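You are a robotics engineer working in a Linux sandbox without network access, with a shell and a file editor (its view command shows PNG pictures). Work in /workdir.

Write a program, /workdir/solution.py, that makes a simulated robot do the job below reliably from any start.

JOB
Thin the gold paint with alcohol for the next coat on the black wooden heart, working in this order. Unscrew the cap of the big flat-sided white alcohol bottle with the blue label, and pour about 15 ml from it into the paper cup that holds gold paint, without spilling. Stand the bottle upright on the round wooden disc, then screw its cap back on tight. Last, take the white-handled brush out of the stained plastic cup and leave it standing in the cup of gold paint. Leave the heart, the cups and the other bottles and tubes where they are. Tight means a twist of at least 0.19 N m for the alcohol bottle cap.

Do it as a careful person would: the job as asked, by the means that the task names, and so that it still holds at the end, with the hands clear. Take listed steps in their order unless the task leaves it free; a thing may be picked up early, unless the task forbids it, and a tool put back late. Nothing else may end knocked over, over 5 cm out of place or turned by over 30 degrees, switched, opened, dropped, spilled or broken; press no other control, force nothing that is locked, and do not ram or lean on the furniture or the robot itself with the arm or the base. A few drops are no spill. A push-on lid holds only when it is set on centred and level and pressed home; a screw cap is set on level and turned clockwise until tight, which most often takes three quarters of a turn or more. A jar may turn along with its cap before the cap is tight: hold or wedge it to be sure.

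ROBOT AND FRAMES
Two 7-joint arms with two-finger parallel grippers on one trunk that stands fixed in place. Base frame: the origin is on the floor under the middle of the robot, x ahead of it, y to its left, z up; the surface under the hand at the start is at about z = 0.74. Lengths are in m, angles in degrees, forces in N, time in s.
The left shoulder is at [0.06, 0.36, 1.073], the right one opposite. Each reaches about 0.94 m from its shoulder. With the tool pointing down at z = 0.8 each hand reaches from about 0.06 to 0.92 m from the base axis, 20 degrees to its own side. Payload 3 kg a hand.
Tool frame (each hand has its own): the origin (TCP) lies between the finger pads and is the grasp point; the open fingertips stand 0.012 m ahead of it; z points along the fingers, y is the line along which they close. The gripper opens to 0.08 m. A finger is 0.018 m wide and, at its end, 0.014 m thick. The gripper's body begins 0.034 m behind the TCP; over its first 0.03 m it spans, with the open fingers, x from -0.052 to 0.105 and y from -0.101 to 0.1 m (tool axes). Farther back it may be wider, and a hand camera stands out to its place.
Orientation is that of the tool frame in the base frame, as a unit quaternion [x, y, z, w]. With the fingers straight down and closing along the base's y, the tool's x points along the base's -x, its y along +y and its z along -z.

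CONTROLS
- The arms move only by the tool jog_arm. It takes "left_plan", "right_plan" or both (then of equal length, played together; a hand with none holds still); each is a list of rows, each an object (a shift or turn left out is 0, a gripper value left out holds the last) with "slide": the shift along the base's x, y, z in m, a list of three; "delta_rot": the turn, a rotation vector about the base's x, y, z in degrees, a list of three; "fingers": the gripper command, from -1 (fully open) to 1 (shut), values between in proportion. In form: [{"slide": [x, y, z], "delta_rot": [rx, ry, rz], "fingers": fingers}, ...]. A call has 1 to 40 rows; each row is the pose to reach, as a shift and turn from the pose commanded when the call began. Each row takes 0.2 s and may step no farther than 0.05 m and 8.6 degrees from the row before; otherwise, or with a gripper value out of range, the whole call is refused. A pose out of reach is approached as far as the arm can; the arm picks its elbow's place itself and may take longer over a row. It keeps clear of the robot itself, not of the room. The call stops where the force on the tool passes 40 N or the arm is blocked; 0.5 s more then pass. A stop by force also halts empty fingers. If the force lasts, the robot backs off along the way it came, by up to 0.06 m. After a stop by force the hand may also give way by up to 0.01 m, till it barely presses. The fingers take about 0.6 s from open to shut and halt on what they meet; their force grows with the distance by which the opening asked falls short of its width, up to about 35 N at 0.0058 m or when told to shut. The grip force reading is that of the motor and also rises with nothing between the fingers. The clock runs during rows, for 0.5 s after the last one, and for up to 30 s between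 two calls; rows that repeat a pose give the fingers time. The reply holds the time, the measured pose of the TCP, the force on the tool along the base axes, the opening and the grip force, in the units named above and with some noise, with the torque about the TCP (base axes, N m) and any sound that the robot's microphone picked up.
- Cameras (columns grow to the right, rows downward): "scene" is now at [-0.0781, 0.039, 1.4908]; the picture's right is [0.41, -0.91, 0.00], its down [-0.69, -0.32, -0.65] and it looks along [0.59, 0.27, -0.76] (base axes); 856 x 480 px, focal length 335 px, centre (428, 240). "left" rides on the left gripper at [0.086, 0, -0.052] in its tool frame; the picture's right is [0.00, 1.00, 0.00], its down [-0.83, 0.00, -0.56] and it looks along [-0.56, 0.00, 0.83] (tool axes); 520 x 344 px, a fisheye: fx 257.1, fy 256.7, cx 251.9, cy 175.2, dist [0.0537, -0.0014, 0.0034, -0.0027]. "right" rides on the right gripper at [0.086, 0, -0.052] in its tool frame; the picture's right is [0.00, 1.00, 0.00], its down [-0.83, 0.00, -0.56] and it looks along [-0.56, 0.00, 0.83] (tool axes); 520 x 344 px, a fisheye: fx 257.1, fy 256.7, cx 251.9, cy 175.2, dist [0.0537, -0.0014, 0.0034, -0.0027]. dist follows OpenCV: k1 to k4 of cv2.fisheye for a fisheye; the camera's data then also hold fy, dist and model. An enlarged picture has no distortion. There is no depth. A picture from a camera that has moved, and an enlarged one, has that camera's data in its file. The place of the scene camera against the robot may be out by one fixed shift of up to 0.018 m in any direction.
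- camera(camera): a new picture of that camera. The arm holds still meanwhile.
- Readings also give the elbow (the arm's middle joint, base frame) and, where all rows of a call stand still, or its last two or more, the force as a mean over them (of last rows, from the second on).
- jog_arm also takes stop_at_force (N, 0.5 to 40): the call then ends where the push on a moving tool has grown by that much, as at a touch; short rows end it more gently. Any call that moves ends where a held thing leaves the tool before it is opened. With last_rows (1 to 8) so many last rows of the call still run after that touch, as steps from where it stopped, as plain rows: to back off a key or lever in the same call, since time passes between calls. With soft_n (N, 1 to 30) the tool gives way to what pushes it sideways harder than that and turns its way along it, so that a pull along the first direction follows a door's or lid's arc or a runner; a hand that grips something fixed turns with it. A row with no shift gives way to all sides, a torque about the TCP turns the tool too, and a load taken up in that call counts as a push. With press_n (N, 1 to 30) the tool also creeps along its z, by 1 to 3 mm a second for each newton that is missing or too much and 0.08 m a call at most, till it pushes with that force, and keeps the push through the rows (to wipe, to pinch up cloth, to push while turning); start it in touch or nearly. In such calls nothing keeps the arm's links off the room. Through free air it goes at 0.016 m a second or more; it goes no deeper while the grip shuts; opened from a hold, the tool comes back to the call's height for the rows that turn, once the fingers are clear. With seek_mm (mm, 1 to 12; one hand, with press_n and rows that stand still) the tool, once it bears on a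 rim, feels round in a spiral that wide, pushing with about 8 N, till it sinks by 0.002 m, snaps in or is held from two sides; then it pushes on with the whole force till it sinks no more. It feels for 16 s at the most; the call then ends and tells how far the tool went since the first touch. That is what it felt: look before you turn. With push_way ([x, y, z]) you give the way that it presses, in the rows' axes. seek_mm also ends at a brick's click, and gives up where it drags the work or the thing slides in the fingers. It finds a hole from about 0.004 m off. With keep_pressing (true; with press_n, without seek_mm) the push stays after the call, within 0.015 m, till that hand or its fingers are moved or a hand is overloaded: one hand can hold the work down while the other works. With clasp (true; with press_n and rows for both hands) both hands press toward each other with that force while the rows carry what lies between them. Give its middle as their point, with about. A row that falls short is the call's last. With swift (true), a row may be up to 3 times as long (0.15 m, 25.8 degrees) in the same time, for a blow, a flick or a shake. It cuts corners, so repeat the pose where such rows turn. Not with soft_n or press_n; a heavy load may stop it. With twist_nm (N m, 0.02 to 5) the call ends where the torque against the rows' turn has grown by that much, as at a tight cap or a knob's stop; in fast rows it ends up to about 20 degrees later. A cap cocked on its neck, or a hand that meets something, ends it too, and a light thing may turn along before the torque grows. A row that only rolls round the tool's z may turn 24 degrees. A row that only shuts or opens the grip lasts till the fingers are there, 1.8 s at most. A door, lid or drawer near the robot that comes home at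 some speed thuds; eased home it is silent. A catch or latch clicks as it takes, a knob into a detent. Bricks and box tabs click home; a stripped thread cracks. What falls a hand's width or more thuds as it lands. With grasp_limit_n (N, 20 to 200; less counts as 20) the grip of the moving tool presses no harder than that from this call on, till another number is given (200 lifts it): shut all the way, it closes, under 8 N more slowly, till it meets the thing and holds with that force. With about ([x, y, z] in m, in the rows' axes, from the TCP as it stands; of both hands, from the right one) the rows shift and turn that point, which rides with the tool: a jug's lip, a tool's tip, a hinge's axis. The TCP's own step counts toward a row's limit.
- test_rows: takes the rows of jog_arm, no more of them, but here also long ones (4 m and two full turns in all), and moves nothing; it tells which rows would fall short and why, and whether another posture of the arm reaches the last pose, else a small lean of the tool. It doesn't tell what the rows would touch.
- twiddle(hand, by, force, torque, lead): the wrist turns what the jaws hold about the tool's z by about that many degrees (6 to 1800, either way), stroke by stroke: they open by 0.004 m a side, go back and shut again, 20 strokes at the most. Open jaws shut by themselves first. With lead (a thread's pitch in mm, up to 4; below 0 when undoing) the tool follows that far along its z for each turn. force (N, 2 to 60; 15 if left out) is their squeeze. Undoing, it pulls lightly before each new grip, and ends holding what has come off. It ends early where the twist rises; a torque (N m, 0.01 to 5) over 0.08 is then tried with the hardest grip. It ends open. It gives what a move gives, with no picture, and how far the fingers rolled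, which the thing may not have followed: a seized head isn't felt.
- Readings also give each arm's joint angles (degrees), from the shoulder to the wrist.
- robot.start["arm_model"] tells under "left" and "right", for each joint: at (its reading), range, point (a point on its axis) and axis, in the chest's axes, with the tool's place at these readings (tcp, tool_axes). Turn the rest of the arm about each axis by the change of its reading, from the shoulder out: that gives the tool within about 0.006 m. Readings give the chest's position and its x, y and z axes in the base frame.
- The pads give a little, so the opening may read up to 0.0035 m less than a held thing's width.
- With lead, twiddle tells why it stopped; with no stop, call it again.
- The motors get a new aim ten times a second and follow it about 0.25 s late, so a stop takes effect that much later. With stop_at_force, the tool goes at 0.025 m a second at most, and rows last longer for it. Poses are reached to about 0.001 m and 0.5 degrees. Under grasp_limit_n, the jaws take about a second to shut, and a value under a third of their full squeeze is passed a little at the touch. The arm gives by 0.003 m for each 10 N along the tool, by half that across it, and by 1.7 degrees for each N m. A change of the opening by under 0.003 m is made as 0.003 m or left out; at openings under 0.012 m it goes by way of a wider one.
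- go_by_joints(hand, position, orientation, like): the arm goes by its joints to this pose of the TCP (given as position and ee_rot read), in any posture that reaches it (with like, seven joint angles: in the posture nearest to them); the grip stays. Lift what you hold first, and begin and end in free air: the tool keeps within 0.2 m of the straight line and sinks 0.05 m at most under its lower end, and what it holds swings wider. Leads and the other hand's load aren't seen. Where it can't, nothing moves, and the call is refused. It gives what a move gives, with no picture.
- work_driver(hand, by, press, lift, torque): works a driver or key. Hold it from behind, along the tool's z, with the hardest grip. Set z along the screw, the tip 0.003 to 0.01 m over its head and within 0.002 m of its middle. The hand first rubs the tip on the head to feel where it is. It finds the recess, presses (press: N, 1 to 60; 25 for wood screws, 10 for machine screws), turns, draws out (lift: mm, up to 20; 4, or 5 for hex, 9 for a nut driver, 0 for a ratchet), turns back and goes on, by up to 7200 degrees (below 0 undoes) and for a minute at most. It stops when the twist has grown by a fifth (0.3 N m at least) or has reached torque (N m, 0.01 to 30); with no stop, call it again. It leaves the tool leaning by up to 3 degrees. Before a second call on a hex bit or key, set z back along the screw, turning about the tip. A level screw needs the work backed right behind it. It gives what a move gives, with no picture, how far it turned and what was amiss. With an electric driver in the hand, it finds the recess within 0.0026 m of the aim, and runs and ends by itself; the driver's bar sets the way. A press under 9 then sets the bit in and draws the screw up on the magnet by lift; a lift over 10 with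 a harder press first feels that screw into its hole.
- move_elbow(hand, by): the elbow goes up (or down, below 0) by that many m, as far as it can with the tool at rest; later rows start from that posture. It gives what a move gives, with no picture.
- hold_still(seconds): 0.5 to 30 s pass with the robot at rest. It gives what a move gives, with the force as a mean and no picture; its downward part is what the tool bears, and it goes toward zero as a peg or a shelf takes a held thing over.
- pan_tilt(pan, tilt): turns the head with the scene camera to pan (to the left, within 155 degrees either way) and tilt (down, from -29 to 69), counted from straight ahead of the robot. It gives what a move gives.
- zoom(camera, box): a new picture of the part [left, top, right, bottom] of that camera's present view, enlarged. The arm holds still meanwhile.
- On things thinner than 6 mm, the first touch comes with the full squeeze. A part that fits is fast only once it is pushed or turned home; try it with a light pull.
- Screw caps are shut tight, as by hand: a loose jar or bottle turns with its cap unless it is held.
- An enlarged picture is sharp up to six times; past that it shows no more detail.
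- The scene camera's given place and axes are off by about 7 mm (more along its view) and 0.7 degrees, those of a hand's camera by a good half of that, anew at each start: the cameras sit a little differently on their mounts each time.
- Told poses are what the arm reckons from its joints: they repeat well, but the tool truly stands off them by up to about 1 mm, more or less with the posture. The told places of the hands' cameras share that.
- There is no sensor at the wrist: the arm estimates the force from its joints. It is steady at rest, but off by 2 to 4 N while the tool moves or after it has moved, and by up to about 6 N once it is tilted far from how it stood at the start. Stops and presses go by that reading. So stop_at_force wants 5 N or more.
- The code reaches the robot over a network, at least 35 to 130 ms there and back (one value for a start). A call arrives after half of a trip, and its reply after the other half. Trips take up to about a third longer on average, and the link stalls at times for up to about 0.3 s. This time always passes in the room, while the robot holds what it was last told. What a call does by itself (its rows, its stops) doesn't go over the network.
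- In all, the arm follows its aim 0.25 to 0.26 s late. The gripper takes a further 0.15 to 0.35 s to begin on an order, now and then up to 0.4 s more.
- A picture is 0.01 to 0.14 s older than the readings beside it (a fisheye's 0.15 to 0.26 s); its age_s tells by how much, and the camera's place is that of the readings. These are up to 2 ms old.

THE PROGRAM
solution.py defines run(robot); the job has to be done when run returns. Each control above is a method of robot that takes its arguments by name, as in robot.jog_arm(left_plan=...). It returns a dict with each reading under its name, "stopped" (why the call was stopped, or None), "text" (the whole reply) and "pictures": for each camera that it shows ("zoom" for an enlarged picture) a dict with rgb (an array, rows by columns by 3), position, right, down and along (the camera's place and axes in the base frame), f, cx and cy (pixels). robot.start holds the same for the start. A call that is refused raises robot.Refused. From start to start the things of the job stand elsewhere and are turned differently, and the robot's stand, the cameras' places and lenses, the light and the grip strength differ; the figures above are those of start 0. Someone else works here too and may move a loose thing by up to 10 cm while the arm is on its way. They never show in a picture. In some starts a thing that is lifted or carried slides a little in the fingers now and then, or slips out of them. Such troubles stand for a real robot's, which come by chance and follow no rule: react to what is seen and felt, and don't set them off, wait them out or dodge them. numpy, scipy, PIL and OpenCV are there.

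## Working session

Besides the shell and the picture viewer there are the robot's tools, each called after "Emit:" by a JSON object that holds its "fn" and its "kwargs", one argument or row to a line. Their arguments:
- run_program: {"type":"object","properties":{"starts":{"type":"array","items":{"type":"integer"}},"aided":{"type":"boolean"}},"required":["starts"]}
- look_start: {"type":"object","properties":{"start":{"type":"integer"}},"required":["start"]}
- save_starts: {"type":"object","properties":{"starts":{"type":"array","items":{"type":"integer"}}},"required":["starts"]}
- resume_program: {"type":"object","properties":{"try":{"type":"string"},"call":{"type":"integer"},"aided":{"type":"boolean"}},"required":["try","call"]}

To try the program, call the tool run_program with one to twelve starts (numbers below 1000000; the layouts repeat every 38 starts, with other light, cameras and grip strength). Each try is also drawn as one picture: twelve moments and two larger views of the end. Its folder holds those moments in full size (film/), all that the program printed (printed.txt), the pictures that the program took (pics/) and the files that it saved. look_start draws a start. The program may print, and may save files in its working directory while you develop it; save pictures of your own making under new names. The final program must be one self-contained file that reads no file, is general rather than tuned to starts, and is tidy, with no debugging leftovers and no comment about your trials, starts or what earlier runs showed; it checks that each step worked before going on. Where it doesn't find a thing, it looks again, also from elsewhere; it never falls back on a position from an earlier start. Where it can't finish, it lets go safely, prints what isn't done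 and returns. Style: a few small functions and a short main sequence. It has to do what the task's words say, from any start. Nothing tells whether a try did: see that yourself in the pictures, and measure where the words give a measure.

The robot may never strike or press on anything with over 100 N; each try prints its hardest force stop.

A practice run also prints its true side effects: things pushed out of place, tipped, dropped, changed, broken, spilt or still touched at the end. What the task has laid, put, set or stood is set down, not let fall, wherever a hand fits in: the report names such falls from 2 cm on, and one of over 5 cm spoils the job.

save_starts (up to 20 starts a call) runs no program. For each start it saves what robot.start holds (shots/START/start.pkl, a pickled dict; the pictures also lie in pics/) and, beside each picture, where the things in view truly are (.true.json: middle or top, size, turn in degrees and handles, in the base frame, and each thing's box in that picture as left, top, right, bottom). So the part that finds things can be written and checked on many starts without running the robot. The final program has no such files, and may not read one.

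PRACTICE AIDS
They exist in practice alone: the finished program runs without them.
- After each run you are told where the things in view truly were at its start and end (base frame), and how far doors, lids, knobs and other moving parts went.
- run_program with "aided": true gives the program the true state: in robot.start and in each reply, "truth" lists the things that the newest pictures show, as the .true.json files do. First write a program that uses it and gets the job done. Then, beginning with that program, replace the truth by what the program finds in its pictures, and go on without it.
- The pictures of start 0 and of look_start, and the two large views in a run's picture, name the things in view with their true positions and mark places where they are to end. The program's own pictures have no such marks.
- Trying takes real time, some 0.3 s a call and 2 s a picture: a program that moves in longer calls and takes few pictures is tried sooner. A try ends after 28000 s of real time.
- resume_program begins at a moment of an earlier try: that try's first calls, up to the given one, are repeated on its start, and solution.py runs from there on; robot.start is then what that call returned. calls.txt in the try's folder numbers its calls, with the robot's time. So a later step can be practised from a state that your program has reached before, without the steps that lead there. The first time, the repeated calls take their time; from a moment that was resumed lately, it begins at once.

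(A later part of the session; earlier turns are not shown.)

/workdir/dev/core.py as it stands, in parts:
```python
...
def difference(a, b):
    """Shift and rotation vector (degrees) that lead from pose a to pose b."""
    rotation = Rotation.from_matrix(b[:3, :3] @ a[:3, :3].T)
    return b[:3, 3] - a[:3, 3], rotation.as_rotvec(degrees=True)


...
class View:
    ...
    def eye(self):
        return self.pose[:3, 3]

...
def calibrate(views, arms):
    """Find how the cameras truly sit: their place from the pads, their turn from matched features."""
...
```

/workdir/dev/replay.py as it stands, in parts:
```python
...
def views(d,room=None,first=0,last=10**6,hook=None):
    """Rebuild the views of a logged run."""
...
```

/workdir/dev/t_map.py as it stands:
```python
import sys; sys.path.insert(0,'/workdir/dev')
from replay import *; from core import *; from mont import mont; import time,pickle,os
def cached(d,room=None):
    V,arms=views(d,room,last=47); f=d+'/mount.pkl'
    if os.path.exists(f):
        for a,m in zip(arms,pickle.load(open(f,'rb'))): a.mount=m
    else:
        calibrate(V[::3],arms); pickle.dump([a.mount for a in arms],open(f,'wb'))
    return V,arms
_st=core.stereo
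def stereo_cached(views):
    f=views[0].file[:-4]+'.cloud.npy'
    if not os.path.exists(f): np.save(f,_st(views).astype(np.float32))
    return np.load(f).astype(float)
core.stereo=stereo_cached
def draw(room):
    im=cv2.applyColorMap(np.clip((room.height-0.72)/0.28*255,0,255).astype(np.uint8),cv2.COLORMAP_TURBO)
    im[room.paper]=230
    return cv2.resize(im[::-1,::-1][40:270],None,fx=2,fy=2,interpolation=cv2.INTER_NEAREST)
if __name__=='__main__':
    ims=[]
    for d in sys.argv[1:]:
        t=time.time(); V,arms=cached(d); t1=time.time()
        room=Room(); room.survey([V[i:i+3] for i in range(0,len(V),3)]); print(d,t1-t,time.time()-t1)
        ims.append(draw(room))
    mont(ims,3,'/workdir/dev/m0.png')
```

View /workdir/runs/041_start87/film.png

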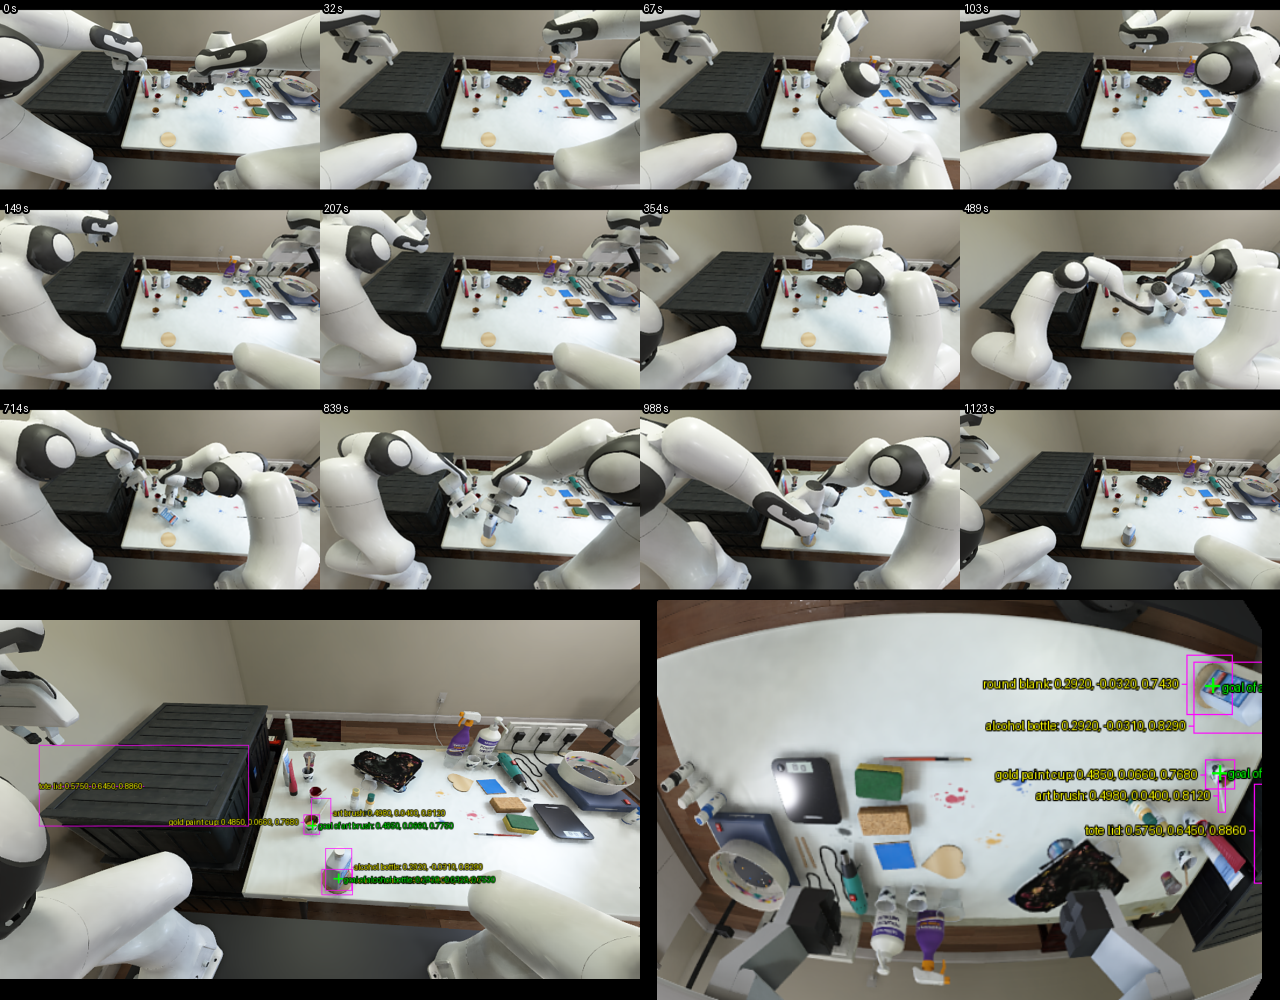

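Emit:
{"fn": "run_program", "kwargs": {
  "starts": [108,109,110,111]
}}

```text
start 108: the program ran to its end; ended at 1204 s after 702 calls; force stops 0; side effects: alcohol bottle/cap is still touched; picture: runs/042_start108/film.png
truly, at the start (base frame, m): alcohol bottle middle [0.955, 0.227, 0.823], turned -172.0 degrees; gold paint cup middle [0.534, 0.293, 0.768], turned 178.0 degrees; round blank middle [0.232, 0.104, 0.743], turned 103.0 degrees; art brush middle [0.822, 0.233, 0.814], turned 179.0 degrees; red paint tube middle [0.623, 0.26, 0.83], turned 173.0 degrees; gold paint flip lid middle [0.532, -0.054, 0.836], turned to -0.0 degrees (shut 0.0, open 150.0); pearl paint flip lid middle [0.557, 0.002, 0.836], turned to -0.0 degrees (shut 0.0, open 150.0); texture paste tube middle [0.68, 0.289, 0.837], turned 169.0 degrees; gold paint cap middle [0.532, -0.054, 0.824], turned -1.0 degrees; pearl paint cap middle [0.557, 0.002, 0.824], turned -5.0 degrees; red stir stick middle [0.577, 0.146, 0.791], turned -20.0 degrees; painted heart middle [0.747, -0.157, 0.795], turned -90.0 degrees; portion cup middle [0.694, -0.07, 0.766], turned 161.0 degrees; tube cap middle [0.623, 0.26, 0.751], turned 173.0 degrees; red paint cup middle [0.585, 0.161, 0.768], turned -6.0 degrees; gold paint bottle middle [0.532, -0.054, 0.784], turned -1.0 degrees
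truly, at the end (base frame, m): alcohol bottle middle [0.226, 0.108, 0.829], turned -178.0 degrees; gold paint cup middle [0.534, 0.293, 0.768], turned 178.0 degrees; round blank middle [0.232, 0.104, 0.743], turned 103.0 degrees; art brush middle [0.822, 0.233, 0.814], turned 179.0 degrees; alcohol bottle cap middle [0.345, -0.092, 0.771], turned 45.0 degrees; gold paint bottle middle [0.532, -0.054, 0.784], turned -1.0 degrees; pearl paint bottle middle [0.557, 0.002, 0.784], turned -5.0 degrees; red stir stick middle [0.577, 0.146, 0.791], turned -20.0 degrees; red paint cup middle [0.585, 0.161, 0.768], turned -6.0 degrees; tote lid middle [0.525, 0.745, 0.886], turned -90.0 degrees; painted heart middle [0.747, -0.157, 0.795], turned -90.0 degrees; craft brush middle [0.449, -0.527, 0.744], turned -180.0 degrees; tube cap middle [0.623, 0.26, 0.751], turned 173.0 degrees; red paint tube middle [0.623, 0.26, 0.83], turned 173.0 degrees
truly, parts that move: gold paint flip lid turns from 0 (shut) to 150 (open) degrees: -0 at the start, -0 to -0 on the way, -0 at the end; pearl paint flip lid turns from 0 (shut) to 150 (open) degrees: -0 at the start, -0 to -0 on the way, -0 at the end; alcohol sprayer trigger turns from 0 (shut) to 20 (open) degrees: -0 at the start, -0 to -0 on the way, -0 at the end; medium pump slides from 0 (shut) to 13 (open) mm: -0 at the start, -0 to -0 on the way, -0 at the end; heat tool switch turns from 9 (shut) to -9 (open) degrees: 9 at the start, 9 to 9 on the way, 9 at the end; box lid turns from 0 (shut) to 170 (open) degrees: -0 at the start, -0 to -0 on the way, -0 at the end
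Poured: the cup shows 14.2 ml more.
Trouble: the cap does not go over the neck.
Trouble: the cap has slid in the fingers.
Trouble: the cap finds nothing to stand on.
Trouble: the cap finds nothing to stand on.
Trouble: the cap finds nothing to stand on.
Trouble: the cap finds nothing to stand on.
Not done: screw the cap on; stand the brush in the gold paint

start 109: the program ran to its end; ended at 1012 s after 612 calls; force stops 0; side effects: none; picture: runs/042_start109/film.png
truly, at the start (base frame, m): alcohol bottle middle [0.907, 0.496, 0.823], turned -95.0 degrees; gold paint cup middle [0.518, 0.308, 0.768], turned -20.0 degrees; round blank middle [0.47, -0.078, 0.743], turned -56.0 degrees; art brush middle [0.77, 0.464, 0.814], turned -136.0 degrees; tote lid middle [0.339, 0.616, 0.886], turned -47.0 degrees; gold paint flip lid middle [0.768, 0.056, 0.836], turned to -0.0 degrees (shut 0.0, open 150.0); texture paste tube middle [0.63, 0.402, 0.837], turned -146.0 degrees; pearl paint flip lid middle [0.746, 0.113, 0.836], turned to -0.0 degrees (shut 0.0, open 150.0); gold paint cap middle [0.768, 0.056, 0.824], turned 45.0 degrees; pearl paint cap middle [0.746, 0.113, 0.824], turned 40.0 degrees; red paint tube middle [0.61, 0.342, 0.83], turned -142.0 degrees; gold paint bottle middle [0.768, 0.056, 0.784], turned 45.0 degrees; pearl paint bottle middle [0.746, 0.113, 0.784], turned 40.0 degrees; red stir stick middle [0.658, 0.228, 0.791], turned 25.0 degrees; storage tote middle [0.339, 0.616, 0.737], turned -47.0 degrees; tube cap middle [0.63, 0.402, 0.754], turned -146.0 degrees
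truly, at the end (base frame, m): alcohol bottle middle [0.471, -0.079, 0.829], turned -46.0 degrees; gold paint cup middle [0.518, 0.308, 0.768], turned -20.0 degrees; round blank middle [0.471, -0.079, 0.743], turned -56.0 degrees; art brush middle [0.534, 0.283, 0.812], turned 142.0 degrees; tote lid middle [0.339, 0.616, 0.886], turned -47.0 degrees
truly, parts that move: gold paint flip lid turns from 0 (shut) to 150 (open) degrees: -0 at the start, -0 to -0 on the way, -0 at the end; pearl paint flip lid turns from 0 (shut) to 150 (open) degrees: -0 at the start, -0 to -0 on the way, -0 at the end; box lid turns from 0 (shut) to 170 (open) degrees: -0 at the start, -0 to -0 on the way, -0 at the end
Poured: the cup shows 13.9 ml more.
Capped: it stalls at 0.3 N m after 444 degrees.
All steps are done.

start 110: the program ran to its end; ended at 1196 s after 695 calls; force stops 0; side effects: none; picture: runs/042_start110/film.png
truly, at the start (base frame, m): alcohol bottle middle [0.939, 0.149, 0.823], turned 6.0 degrees; gold paint cup middle [0.779, -0.003, 0.768], turned -87.0 degrees; round blank middle [0.269, -0.066, 0.743], turned 24.0 degrees; art brush middle [0.822, 0.133, 0.814], turned 179.0 degrees; gold paint flip lid middle [0.532, -0.154, 0.836], turned to -0.0 degrees (shut 0.0, open 150.0); gold paint cap middle [0.532, -0.154, 0.824], turned -1.0 degrees; pearl paint flip lid middle [0.557, -0.098, 0.836], turned to -0.0 degrees (shut 0.0, open 150.0); pearl paint cap middle [0.557, -0.098, 0.824], turned -5.0 degrees; gold paint bottle middle [0.532, -0.154, 0.784], turned -1.0 degrees; pearl paint bottle middle [0.557, -0.098, 0.784], turned -5.0 degrees; portion cup middle [0.694, -0.171, 0.766], turned 161.0 degrees; red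 stir stick middle [0.577, 0.046, 0.791], turned -20.0 degrees; portion cup middle [0.691, -0.299, 0.766], turned 157.0 degrees; texture paste tube middle [0.68, 0.189, 0.837], turned 169.0 degrees; red paint tube middle [0.623, 0.16, 0.83], turned 173.0 degrees; painted heart middle [0.747, -0.257, 0.795], turned -90.0 degrees
truly, at the end (base frame, m): alcohol bottle middle [0.27, -0.066, 0.829], turned -21.0 degrees; gold paint cup middle [0.78, -0.004, 0.768], turned -87.0 degrees; round blank middle [0.27, -0.066, 0.743], turned 23.0 degrees; art brush middle [0.754, 0.01, 0.812], turned -69.0 degrees; tote lid middle [0.525, 0.645, 0.886], turned -90.0 degrees
truly, parts that move: gold paint flip lid turns from 0 (shut) to 150 (open) degrees: -0 at the start, -0 to -0 on the way, -0 at the end; pearl paint flip lid turns from 0 (shut) to 150 (open) degrees: -0 at the start, -0 to -0 on the way, -0 at the end; alcohol sprayer trigger turns from 0 (shut) to 20 (open) degrees: -0 at the start, -0 to -0 on the way, -0 at the end; medium pump slides from 0 (shut) to 13 (open) mm: -0 at the start, -0 to -0 on the way, -0 at the end; box lid turns from 0 (shut) to 170 (open) degrees: -0 at the start, -0 to -0 on the way, -0 at the end
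Poured: the cup shows 16.2 ml more.
Trouble: the left arm finds no clear way.
Capped: it stalls at 0.3 N m after 454 degrees.
All steps are done.

start 111: the program ran to its end; ended at 1532 s after 972 calls; force stops 0; side effects: none; picture: runs/042_start111/film.png
truly, at the start (base frame, m): alcohol bottle middle [0.963, 0.322, 0.823], turned -95.0 degrees; gold paint cup middle [0.46, 0.395, 0.768], turned -20.0 degrees; round blank middle [0.247, 0.266, 0.743], turned -60.0 degrees; art brush middle [0.823, 0.433, 0.814], turned 179.0 degrees; gold paint flip lid middle [0.532, 0.146, 0.836], turned to -0.0 degrees (shut 0.0, open 150.0); gold paint cap middle [0.532, 0.146, 0.824], turned -1.0 degrees; pearl paint flip lid middle [0.557, 0.202, 0.836], turned to -0.0 degrees (shut 0.0, open 150.0); portion cup middle [0.691, 0.001, 0.766], turned 157.0 degrees; painted heart middle [0.747, 0.043, 0.795], turned -90.0 degrees; pearl paint cap middle [0.557, 0.202, 0.824], turned -5.0 degrees; gold paint bottle middle [0.532, 0.146, 0.784], turned -1.0 degrees; portion cup middle [0.694, 0.129, 0.766], turned 161.0 degrees; red paint tube middle [0.624, 0.46, 0.83], turned 173.0 degrees; red stir stick middle [0.577, 0.346, 0.791], turned -20.0 degrees; pearl paint bottle middle [0.557, 0.202, 0.784], turned -5.0 degrees; red paint cup middle [0.586, 0.361, 0.768], turned -6.0 degrees
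truly, at the end (base frame, m): alcohol bottle middle [0.248, 0.27, 0.829], turned 8.0 degrees; gold paint cup middle [0.46, 0.395, 0.768], turned -20.0 degrees; round blank middle [0.248, 0.28, 0.743], turned -64.0 degrees; art brush middle [0.483, 0.376, 0.813], turned 77.0 degrees; alcohol bottle cap middle [0.248, 0.27, 0.908], turned 140.0 degrees
truly, parts that move: gold paint flip lid turns from 0 (shut) to 150 (open) degrees: -0 at the start, -0 to -0 on the way, -0 at the end; pearl paint flip lid turns from 0 (shut) to 150 (open) degrees: -0 at the start, -0 to -0 on the way, -0 at the end; medium pump slides from 0 (shut) to 13 (open) mm: -0 at the start, -0 to -0 on the way, -0 at the end; alcohol sprayer trigger turns from 0 (shut) to 20 (open) degrees: -0 at the start, -0 to -0 on the way, -0 at the end; heat tool switch turns from 9 (shut) to -9 (open) degrees: 9 at the start, 9 to 9 on the way, 9 at the end; kitchen scale tare button slides from 0 (shut) to 2 (open) mm: -0 at the start, -0 to -0 on the way, -0 at the end; box lid turns from 0 (shut) to 170 (open) degrees: -0 at the start, -0 to -0 on the way, -0 at the end
Poured: the cup shows 17.0 ml more.
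Trouble: the cap sat crooked.
Trouble: the bottle has been moved.
Capped: it stalls at 0.3 N m after 443 degrees.
All steps are done.
```

```bash
cd /workdir; ls runs/042_start108/pics | tail -50 | tr '\n' ' '; echo; awk '{printf "%s:%s:%s ", $1,$2,substr($4,1,4)}' runs/042_start108/calls.txt | tr ' ' '\n' | tail -230 | tr '\n' ' '; echo; cat dev/t_v.py | head -60
```

```text
535_zoom.json 535_zoom.png 538_left.json 538_left.png 539_zoom.json 539_zoom.png 549_right.json 549_right.png 550_zoom.json 550_zoom.png 561_right.json 561_right.png 562_zoom.json 562_zoom.png 568_right.json 568_right.png 569_zoom.json 569_zoom.png 573_right.json 573_right.png 574_zoom.json 574_zoom.png 576_right.json 576_right.png 577_zoom.json 577_zoom.png 579_right.json 579_right.png 686_right.json 686_right.png 687_zoom.json 687_zoom.png 702_right.json 702_right.png 703_zoom.json 703_zoom.png 708_right.json 708_right.png 709_zoom.json 709_zoom.png 713_right.json 713_right.png 714_zoom.json 714_zoom.png 716_right.json 716_right.png 717_zoom.json 717_zoom.png 719_right.json 719_right.png 
473:804.3:hold 474:804.4:came 475:804.6:zoom 476:807.2:go_b 477:809.2:go_b 478:810.3:hold 479:810.5:came 480:810.6:zoom 481:812.8:go_b 482:813.9:hold 483:814.0:came 484:814.2:zoom 485:816.2:go_b 486:817.3:hold 487:817.4:came 488:817.6:zoom 489:821.9:go_b 490:823.2:go_b 491:831.0:jog_ 492:834.0:go_b 493:836.1:go_b 494:837.2:go_b 495:838.3:go_b 496:839.4:hold 497:839.6:came 498:839.7:zoom 499:841.7:jog_ 500:843.6:jog_ 501:845.6:jog_ 502:847.0:jog_ 503:848.4:jog_ 504:849.7:jog_ 505:852.8:go_b 506:854.4:go_b 507:855.9:go_b 508:857.0:hold 509:857.1:came 510:857.3:zoom 511:860.1:go_b 512:862.1:go_b 513:863.8:go_b 514:864.8:go_b 515:866.0:hold 516:866.1:came 517:866.3:zoom 518:868.7:jog_ 519:870.5:jog_ 520:871.6:hold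 521:871.8:came 522:871.9:zoom 523:873.1:hold 524:873.3:came 525:873.5:zoom 526:874.6:hold 527:874.7:came 528:877.9:jog_ 529:878.7:jog_ 530:880.3:jog_ 531:881.5:jog_ 532:882.6:jog_ 533:883.5:jog_ 534:885.0:jog_ 535:886.2:jog_ 536:887.2:jog_ 537:888.1:jog_ 538:889.7:jog_ 539:890.9:jog_ 540:891.9:jog_ 541:892.8:jog_ 542:894.3:jog_ 543:895.5:jog_ 544:896.5:jog_ 545:897.4:jog_ 546:898.9:jog_ 547:900.1:jog_ 548:901.2:jog_ 549:902.0:jog_ 550:903.6:jog_ 551:904.8:jog_ 552:905.9:jog_ 553:906.7:jog_ 554:908.3:jog_ 555:909.5:jog_ 556:910.6:jog_ 557:911.4:jog_ 558:913.0:jog_ 559:914.2:jog_ 560:915.3:jog_ 561:916.1:jog_ 562:917.7:jog_ 563:918.9:jog_ 564:920.0:jog_ 565:920.8:jog_ 566:922.5:jog_ 567:923.6:jog_ 568:924.7:jog_ 569:925.5:jog_ 570:927.1:jog_ 571:928.3:jog_ 572:929.4:jog_ 573:930.2:jog_ 574:931.8:jog_ 575:933.0:jog_ 576:934.0:jog_ 577:934.9:jog_ 578:936.4:jog_ 579:937.6:jog_ 580:938.7:jog_ 581:939.5:jog_ 582:941.1:jog_ 583:942.3:jog_ 584:943.4:jog_ 585:944.2:jog_ 586:945.8:jog_ 587:947.0:jog_ 588:948.1:jog_ 589:949.0:jog_ 590:950.5:jog_ 591:951.7:jog_ 592:952.8:jog_ 593:953.7:jog_ 594:955.3:jog_ 595:956.5:jog_ 596:957.5:jog_ 597:958.4:jog_ 598:959.9:jog_ 599:961.1:jog_ 600:962.2:jog_ 601:963.6:jog_ 602:964.6:jog_ 603:966.4:hold 604:967.8:jog_ 605:969.8:jog_ 606:971.9:go_b 607:973.7:go_b 608:975.5:go_b 609:977.8:go_b 610:979.5:hold 611:993.7:go_b 612:995.4:go_b 613:997.0:go_b 614:998.2:go_b 615:999.4:jog_ 616:1004.9:jog_ 617:1006.2:jog_ 618:1007.5:jog_ 619:1009.3:jog_ 620:1011.6:go_b 621:1014.5:go_b 622:1017.1:go_b 623:1018.8:go_b 624:1025.7:jog_ 625:1028.2:go_b 626:1031.1:go_b 627:1033.5:go_b 628:1034.5:go_b 629:1035.6:hold 630:1035.7:came 631:1035.9:zoom 632:1038.6:jog_ 633:1040.5:jog_ 634:1042.2:jog_ 635:1043.7:jog_ 636:1044.9:jog_ 637:1045.8:jog_ 638:1048.1:go_b 639:1049.6:go_b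 640:1051.6:go_b 641:1053.3:go_b 642:1054.6:go_b 643:1056.0:go_b 644:1057.3:go_b 645:1058.5:hold 646:1058.6:came 647:1058.8:zoom 648:1061.3:go_b 649:1063.5:go_b 650:1065.6:go_b 651:1066.8:hold 652:1066.9:came 653:1067.1:zoom 654:1069.4:jog_ 655:1071.4:jog_ 656:1072.5:hold 657:1072.7:came 658:1072.8:zoom 659:1074.0:hold 660:1074.2:came 661:1074.3:zoom 662:1075.5:hold 663:1075.6:came 664:1077.7:hold 665:1078.9:jog_ 666:1080.7:jog_ 667:1082.8:go_b 668:1084.5:go_b 669:1086.4:go_b 670:1088.0:go_b 671:1089.7:hold 672:1100.7:go_b 673:1102.1:go_b 674:1104.8:go_b 675:1107.0:go_b 676:1107.9:go_b 677:1109.2:jog_ 678:1115.4:jog_ 679:1117.1:hold 680:1118.0:jog_ 681:1119.6:hold 682:1130.4:go_b 683:1131.6:jog_ 684:1137.9:jog_ 685:1139.5:hold 686:1140.3:jog_ 687:1142.0:hold 688:1151.7:go_b 689:1153.1:jog_ 690:1159.3:jog_ 691:1161.0:hold 692:1161.8:jog_ 693:1163.5:hold 694:1175.1:go_b 695:1176.4:jog_ 696:1182.6:jog_ 697:1184.3:hold 698:1185.1:jog_ 699:1186.8:hold 700:1196.9:go_b 701:1198.1:jog_ 702:1204.4:jog_ 
from world import *
def replay(d):
    d='/workdir/runs/'+d; V,arms=views(d); n=int(d.split('start')[-1]); f=f'/workdir/dev/cache/{n}.pkl'
    if os.path.exists(f):
        c=pickle.load(open(f,'rb'))
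        for a in arms: a.mount=c['mounts'][a.side]
    return V,arms
def yaw(T): return round(np.degrees(np.arctan2(T[1,0],T[0,0])),1)
if __name__=='__main__':
  V,arms=replay('017_start51'); ims=[]
  for v in V[3:]:
    b=Bottle(pose([0.4193,-0.4067,0.74])@turn(z=-118)); b.capped=False; p=b.place.copy()
    c=circles([v],*(b.circle[0],b.circle[1]+TABLE),b.place,0.03)
    ok=find(b,[v],b.place,0.012); print(v.file[-14:],ok,((b.place-p)*1000).round(1),yaw(b.pose),c[1][:2],c[2][:1],round(b.fit([v],0.001),2),end=' | ')
    k=Cap(pose([0.24,-0.1445,0.74])); p=k.place.copy(); c=circles([v],k.circle[0],k.circle[1]+TABLE,k.place,0.03)
    ok=find(k,[v],k.place,0.012); print(ok,((k.place-p)*1000).round(1),c[1][:2],c[2][:1])
    ims+=[overlay(v,b,260),overlay(v,k,260,half=25)]
  mont(ims[:12],6,'/tmp/m.png')
```

View /workdir/runs/042_start108/film.png

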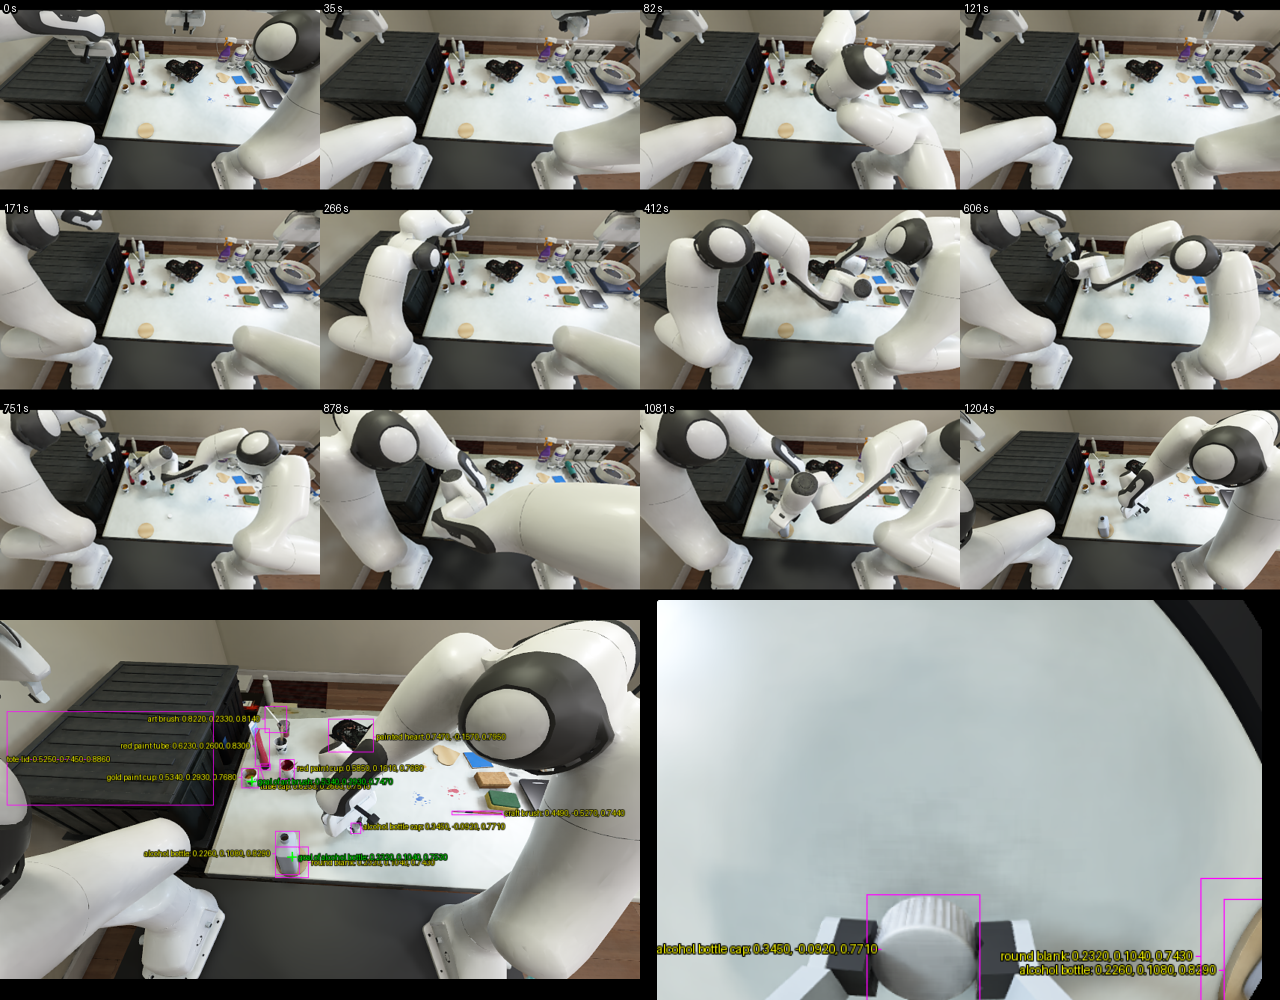

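```bash
cd /workdir; cat dev/world.py | head -70; cat dev/mont.py; cat dev/harness.py; python3 - <<'E'
from PIL import Image
d='/workdir/runs/042_start108/pics/'
fs=['550_zoom','562_zoom','569_zoom','574_zoom','577_zoom','579_right','687_zoom','703_zoom','709_zoom','714_zoom','717_zoom','719_right']
W=Image.new('RGB',(6*300,600))
for i,f in enumerate(fs):
    im=Image.open(d+f+'.png'); im.thumbnail((300,300)); W.paste(im,(i%6*300,i//6*300))
W.save('/tmp/m.png')
E
```

```text
from t_fit import *
def stand(n):
    """table frame -> base frame of layout n"""
    b=truth.things(n%38)['art brush']; a=round((b['yaw']-179)/45)*45
    return pose([*b['centre'][:2],0])@turn(z=a)
def all_things(n):
    T=true_things(n); S=stand(n)
    T['brush']=Brush(S@pose([0,-0.040,0.7447])@turn(x=-30)); T['tumbler']=Tumbler(); T["tumbler"].brush=T["brush"]; T['tumbler'].pose=S@pose([0,-0.026,TABLE]); return T
def synthetic(n):
    W=np.load('/workdir/dev/world.npz'); room=Room(); T=all_things(n); room.things=list(T.values())
    P=apply(np.linalg.inv(stand(n)),Room.CELLS.reshape(-1,3)); ij=((P[:,:2]-W['o'])/0.003).round().astype(int).clip(0,len(W['h'])-1)
    h=W['h'][ij[:,0],ij[:,1]].reshape(room.paper.shape); room.paper=W['p'][ij[:,0],ij[:,1]].reshape(room.paper.shape)
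    room.set_height(h); return room,T
if __name__=='__main__':
    o=np.array([-1.1,-1.2]); g=np.stack(np.broadcast_arrays(o[0]+np.arange(700)[:,None]*0.003,o[1]+np.arange(700)*0.003,TABLE),-1)
    H=[];PP=[]
    for d in sorted(glob.glob('/workdir/runs/012_*')):
        n=int(d.split('start')[-1]); V,arms=cached(d); room=Room(); room.things=list(all_things(n).values()); st=[V[i:i+3] for i in range(0,len(V),3)]; room.survey(st)
        B=apply(stand(n),g); ij=room.index(B).round().astype(int)[...,:2].clip(0,len(room.paper)-1)
        ok=(sights(st,Room.CELLS+0.18*UP)>1.5)[ij[...,0],ij[...,1]]&(B[...,0]>0.2)
        H.append(np.where(ok,room.height[ij[...,0],ij[...,1]],np.nan)); PP.append(room.paper[ij[...,0],ij[...,1]]); print(d,flush=True)
    h=np.nan_to_num(np.nanpercentile(H,65,axis=0),nan=TABLE); p=np.mean(PP,0)>0.3
    np.savez('world.npz',h=h,p=p&(h<TABLE+0.014),o=o)
import sys, cv2, numpy as np
def mont(ims, cols, out, scale=1.0):
    h=max(i.shape[0] for i in ims); w=max(i.shape[1] for i in ims)
    rows=(len(ims)+cols-1)//cols
    M=np.zeros((rows*h,cols*w,3),np.uint8)
    for k,i in enumerate(ims):
        r,c=divmod(k,cols); M[r*h:r*h+i.shape[0],c*w:c*w+i.shape[1]]=i
    if scale!=1: M=cv2.resize(M,None,fx=scale,fy=scale,interpolation=cv2.INTER_AREA if scale<1 else cv2.INTER_CUBIC)
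    cv2.imwrite(out,M)
if __name__=='__main__':
    out=sys.argv[1]; cols=int(sys.argv[2]); sc=float(sys.argv[3])
    mont([cv2.imread(f) for f in sys.argv[4:]],cols,out,sc)
import json,time,numpy as np
class Logged:
    def __init__(s,robot):
        s._r=robot; s.n=0; s.start=robot.start; s.Refused=robot.Refused; s._f=open('log.jsonl','w'); s._t=time.time(); s.truth={}
        s._w('start',{},robot.start)
    def _w(s,name,k,r):
        for t in r.get('truth') or []: s.truth[t['name']]=t
        s._f.write(json.dumps({'name':name,'wall':round(time.time()-s._t,1),'args':k,'r':{a:b for a,b in r.items() if a not in('pictures','text')},'tail':r.get('text','').split('head pan')[-1][-300:]},default=lambda o:np.asarray(o).tolist())+'\n'); s._f.flush()
    def __getattr__(s,name):
        def f(**k):
            try: r=getattr(s._r,name)(**k)
            except s.Refused as e:
                print('  REFUSED',name,str(e)[:200]); s._w(name,k,{'refused':str(e)}); raise
            s._w(name,k,r)
            if r.get('stopped') and 'as much as was asked' not in r['stopped'] and 'amount asked' not in r['stopped']: print('  stopped:',name,r['stopped'][:150])
            return r
        return f
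```

View /tmp/m.png

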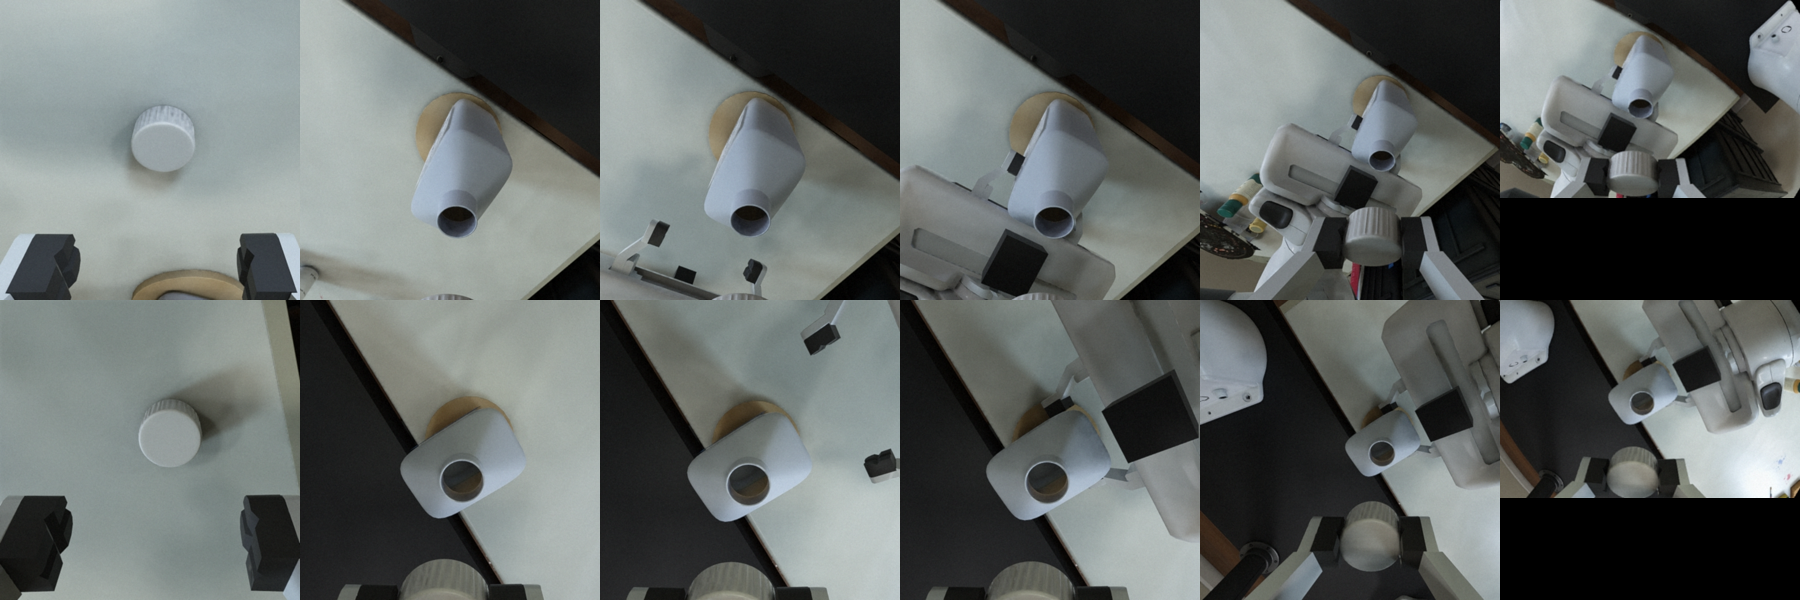

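```bash
cd /workdir/dev; cat t_fit.py | head -60; cat fake.py | head -60
```

```text
from t_map import *
def true_things(n):
    T=truth.things(n%38); out={}
    for k,c,name in(('disc',Disc,'round blank'),('cup',Cup,'gold paint cup'),('bottle',Bottle,'alcohol bottle')):
        t=T[name]; out[k]=c(pose([*t['centre'][:2],TABLE])@turn(z=t['yaw']*(k=='bottle')))
    return out
def overlay(v,th,size=200,half=None,found=True):
    pts,nor,edge,w,scale=th.edges(v,0.002); pix=v.project(apply(th.pose,pts))
    if len(pix)<3: return np.zeros((size,size,3),np.uint8)
    c=(pix.max(0)+pix.min(0))/2; half=half or np.ptp(pix,axis=0).max()*0.65; k=size/2/half
    M=np.array([[k,0,size/2-k*c[0]],[0,k,size/2-k*c[1]]]); im=cv2.warpAffine(show(v),M,(size,size),flags=cv2.INTER_CUBIC)
    for p in pix: cv2.circle(im,tuple(((p*k+M[:,2])*16).astype(int)),14,(0,200,0),-1,cv2.LINE_AA,4)
    return im
if __name__=='__main__':
  for d in sys.argv[1:]:
    V,arms=cached(d); n=int(d.split('start')[-1]); print(d)
    for a in arms:
        print(' ',a.side,'mount',a.mount[:3,3]*1000,end=' ')
        for k,th in true_things(n).items():
            p0=th.place.copy(); U=[v for v in V if v.arm is a and np.linalg.norm(v.eye[:2]-p0[:2])<0.4]
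            s=th.fit(U,0.008,free=list(th.free)+[2]) if U else 0
            print(k,len(U),round(s,2),np.round((th.place-p0)*1000,1),end=' ')
        print()
import sys; sys.path.insert(0,'/workdir/dev')
import numpy as np, core, truth
from scipy.spatial.transform import Rotation
class Fake:
    """kinematic stand-in for the robot"""
    class Refused(Exception): pass
    def __init__(s,n):
        s.start=truth.start(n); s.st={k:v for k,v in s.start.items() if k!='pictures'}
        s.arms={h:core.Arm(None,s.st,h,None) for h in('left','right')}; s.n=0
    def _set(s,h,q):
        T=s.arms[h].forward(q)[0][0]
        s.st[h+'_joint angles']=q.tolist(); s.st[h+'_position']=T[:3,3].tolist(); s.st[h+'_ee_rot']=Rotation.from_matrix(T[:3,:3]).as_quat().tolist()
    def go_by_joints(s,hand,position,orientation,like):
        s._set(hand,np.array(like)); s.st['clock']+=1.5; s.n+=1; return dict(s.st,stopped=None)
    def jog_arm(s,left_plan=None,right_plan=None,**k):
        for h,pl in(('left',left_plan),('right',right_plan)):
            if not pl: continue
            a=s.arms[h]; T0=a.pose; q=a.joints[None]
            for r in pl:
                G=core.pose(T0[:3,3]+r.get('slide',[0,0,0]),core.turn(*r.get('delta_rot',[0,0,0]))[:3,:3]@T0[:3,:3])
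                q,ok=a.inverse(G[None],q)
                if 'fingers' in r: s.st[h+'_opening']=(1-r['fingers'])*0.04
            s._set(h,q[0]); s.st['clock']+=0.2*len(pl)+0.5
        s.n+=1
        return dict(s.st,stopped=None,text='' if ok[0] else 'out of reach')
    def camera(s,camera): return {'pictures':{}}
def _cam(s,camera):
    p=dict(s.start['pictures'][camera]); T=s.arms[camera].pose@core.CAMERA
    p.update(position=T[:3,3],right=T[:3,0],down=T[:3,1],along=T[:3,2]); return {'pictures':{camera:p}}
Fake.camera=_cam
Fake.hold_still=lambda s,seconds: dict(s.st,stopped=None)
```

```bash
cd /workdir/dev; cat t_map.py | head -50; cat > t_108.py <<'E'
from t_v import *
import core
d=sys.argv[1]; V,arms=views('/workdir/runs/'+d)
num=lambda v:int(os.path.basename(v.file)[:3])
F=[v for v in V if v.lens is not None]
# survey: probe + 9 stations of 3, for each arm
S=[F[1+3*i] for i in range(9)]+[F[29+3*i] for i in range(9)]
calibrate(S,arms)
pickle.dump({a.side:a.mount for a in arms},open('/tmp/mount_'+d+'.pkl','wb'))
for a in arms: print(a.side,(a.mount[:3,3]*1000).round(1),difference(np.eye(4),a.mount)[1].round(2))
E
time /tmp/py t_108.py 042_start108; /tmp/py t_108.py 042_start111
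```

```text
import sys; sys.path.insert(0,'/workdir/dev')
from replay import *; from core import *; from mont import mont; import time,pickle,os
def cached(d,room=None):
    V,arms=views(d,room,last=47); f=d+'/mount.pkl'
    if os.path.exists(f):
        for a,m in zip(arms,pickle.load(open(f,'rb'))): a.mount=m
    else:
        calibrate(V[::3],arms); pickle.dump([a.mount for a in arms],open(f,'wb'))
    return V,arms
_st=core.stereo
def stereo_cached(views):
    f=views[0].file[:-4]+'.cloud.npy'
    if not os.path.exists(f): np.save(f,_st(views).astype(np.float32))
    return np.load(f).astype(float)
core.stereo=stereo_cached
def draw(room):
    im=cv2.applyColorMap(np.clip((room.height-0.72)/0.28*255,0,255).astype(np.uint8),cv2.COLORMAP_TURBO)
    im[room.paper]=230
    return cv2.resize(im[::-1,::-1][40:270],None,fx=2,fy=2,interpolation=cv2.INTER_NEAREST)
if __name__=='__main__':
    ims=[]
    for d in sys.argv[1:]:
        t=time.time(); V,arms=cached(d); t1=time.time()
        room=Room(); room.survey([V[i:i+3] for i in range(0,len(V),3)]); print(d,t1-t,time.time()-t1)
        ims.append(draw(room))
    mont(ims,3,'/workdir/dev/m0.png')Traceback (most recent call last):
  File "/workdir/dev/t_108.py", line 3, in <module>
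    d=sys.argv[1]; V,arms=views('/workdir/runs/'+d)
                          ~~~~~^^^^^^^^^^^^^^^^^^^^
  File "/workdir/dev/replay.py", line 8, in views
    n=int(d.rstrip('/').split('start')[-1]); log=[json.loads(l) for l in open(d+'/log.jsonl')]
                                                                         ~~~~^^^^^^^^^^^^^^^^
FileNotFoundError: [Errno 2] No such file or directory: '/workdir/runs/042_start108/log.jsonl'

real	0m0.578s
user	0m0.596s
sys	0m0.077s
Traceback (most recent call last):
  File "/workdir/dev/t_108.py", line 3, in <module>
    d=sys.argv[1]; V,arms=views('/workdir/runs/'+d)
                          ~~~~~^^^^^^^^^^^^^^^^^^^^
  File "/workdir/dev/replay.py", line 8, in views
    n=int(d.rstrip('/').split('start')[-1]); log=[json.loads(l) for l in open(d+'/log.jsonl')]
                                                                         ~~~~^^^^^^^^^^^^^^^^
FileNotFoundError: [Errno 2] No such file or directory: '/workdir/runs/042_start111/log.jsonl'
```

```bash
cd /workdir/dev; cat replay.py; cat ../runs/042_start108/pics/561_right.json; cat ../runs/042_start108/pics/562_zoom.json
```

```text
import sys; sys.path.insert(0,'/workdir/dev')
import json,glob,cv2,numpy as np, core, truth
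np.set_printoptions(precision=4,suppress=True,linewidth=160)
def pic(f):
    p=json.load(open(f[:-4]+'.json')); p['rgb']=cv2.imread(f)[...,::-1].copy(); return p
def views(d,room=None,first=0,last=10**6,hook=None):
    """Rebuild the views of a logged run."""
    n=int(d.rstrip('/').split('start')[-1]); log=[json.loads(l) for l in open(d+'/log.jsonl')]
    state={k:v for k,v in truth.start(n%38).items() if k!='pictures'}; state.update(log[0]['r'])
    L,R=[core.Arm(None,state,s,room) for s in('left','right')]; L.other,R.other=R,L
    files=[f for f in sorted(glob.glob(d+'/pics/*.png'),key=lambda f:int(f.split('/')[-1].split('_')[0])) if int(f.split('/')[-1].split('_')[0])>0]
    out=[]; k=0; files=files[-sum(e['name'] in('camera','zoom') and 'refused' not in e['r'] for e in log):]
    for e in log[1:]:
        state.update(e['r'])
        if e['name'] in('camera','zoom') and 'refused' not in e['r']:
            f=files[k]; k+=1; c=e['args']['camera']
            if c=='scene' or not first<=k-1<=last: continue
            v=core.View(pic(f),L if c=='left' else R); v.file=f; v.state=dict(state); out.append(v)
    return out,(L,R)
def show(v): return v.colour[...,::-1].astype(np.uint8)
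{"position": [0.153, 0.0598, 1.0349], "right": [-0.5248, 0.8512, -0.0001], "down": [0.7063, 0.4356, 0.558], "along": [0.4751, 0.2928, -0.8298], "f": 257.1, "cx": 251.9, "cy": 175.2, "fy": 256.7, "dist": [0.0537, -0.0014, 0.0034, -0.0027], "model": "fisheye", "age_s": 0.185}{"position": [0.153, 0.0598, 1.0348], "right": [-0.5248, 0.8512, -0.0001], "down": [0.7063, 0.4356, 0.558], "along": [0.4751, 0.2928, -0.8298], "f": 410.1, "cx": 290.6, "cy": 365.7, "age_s": 0.179}
```

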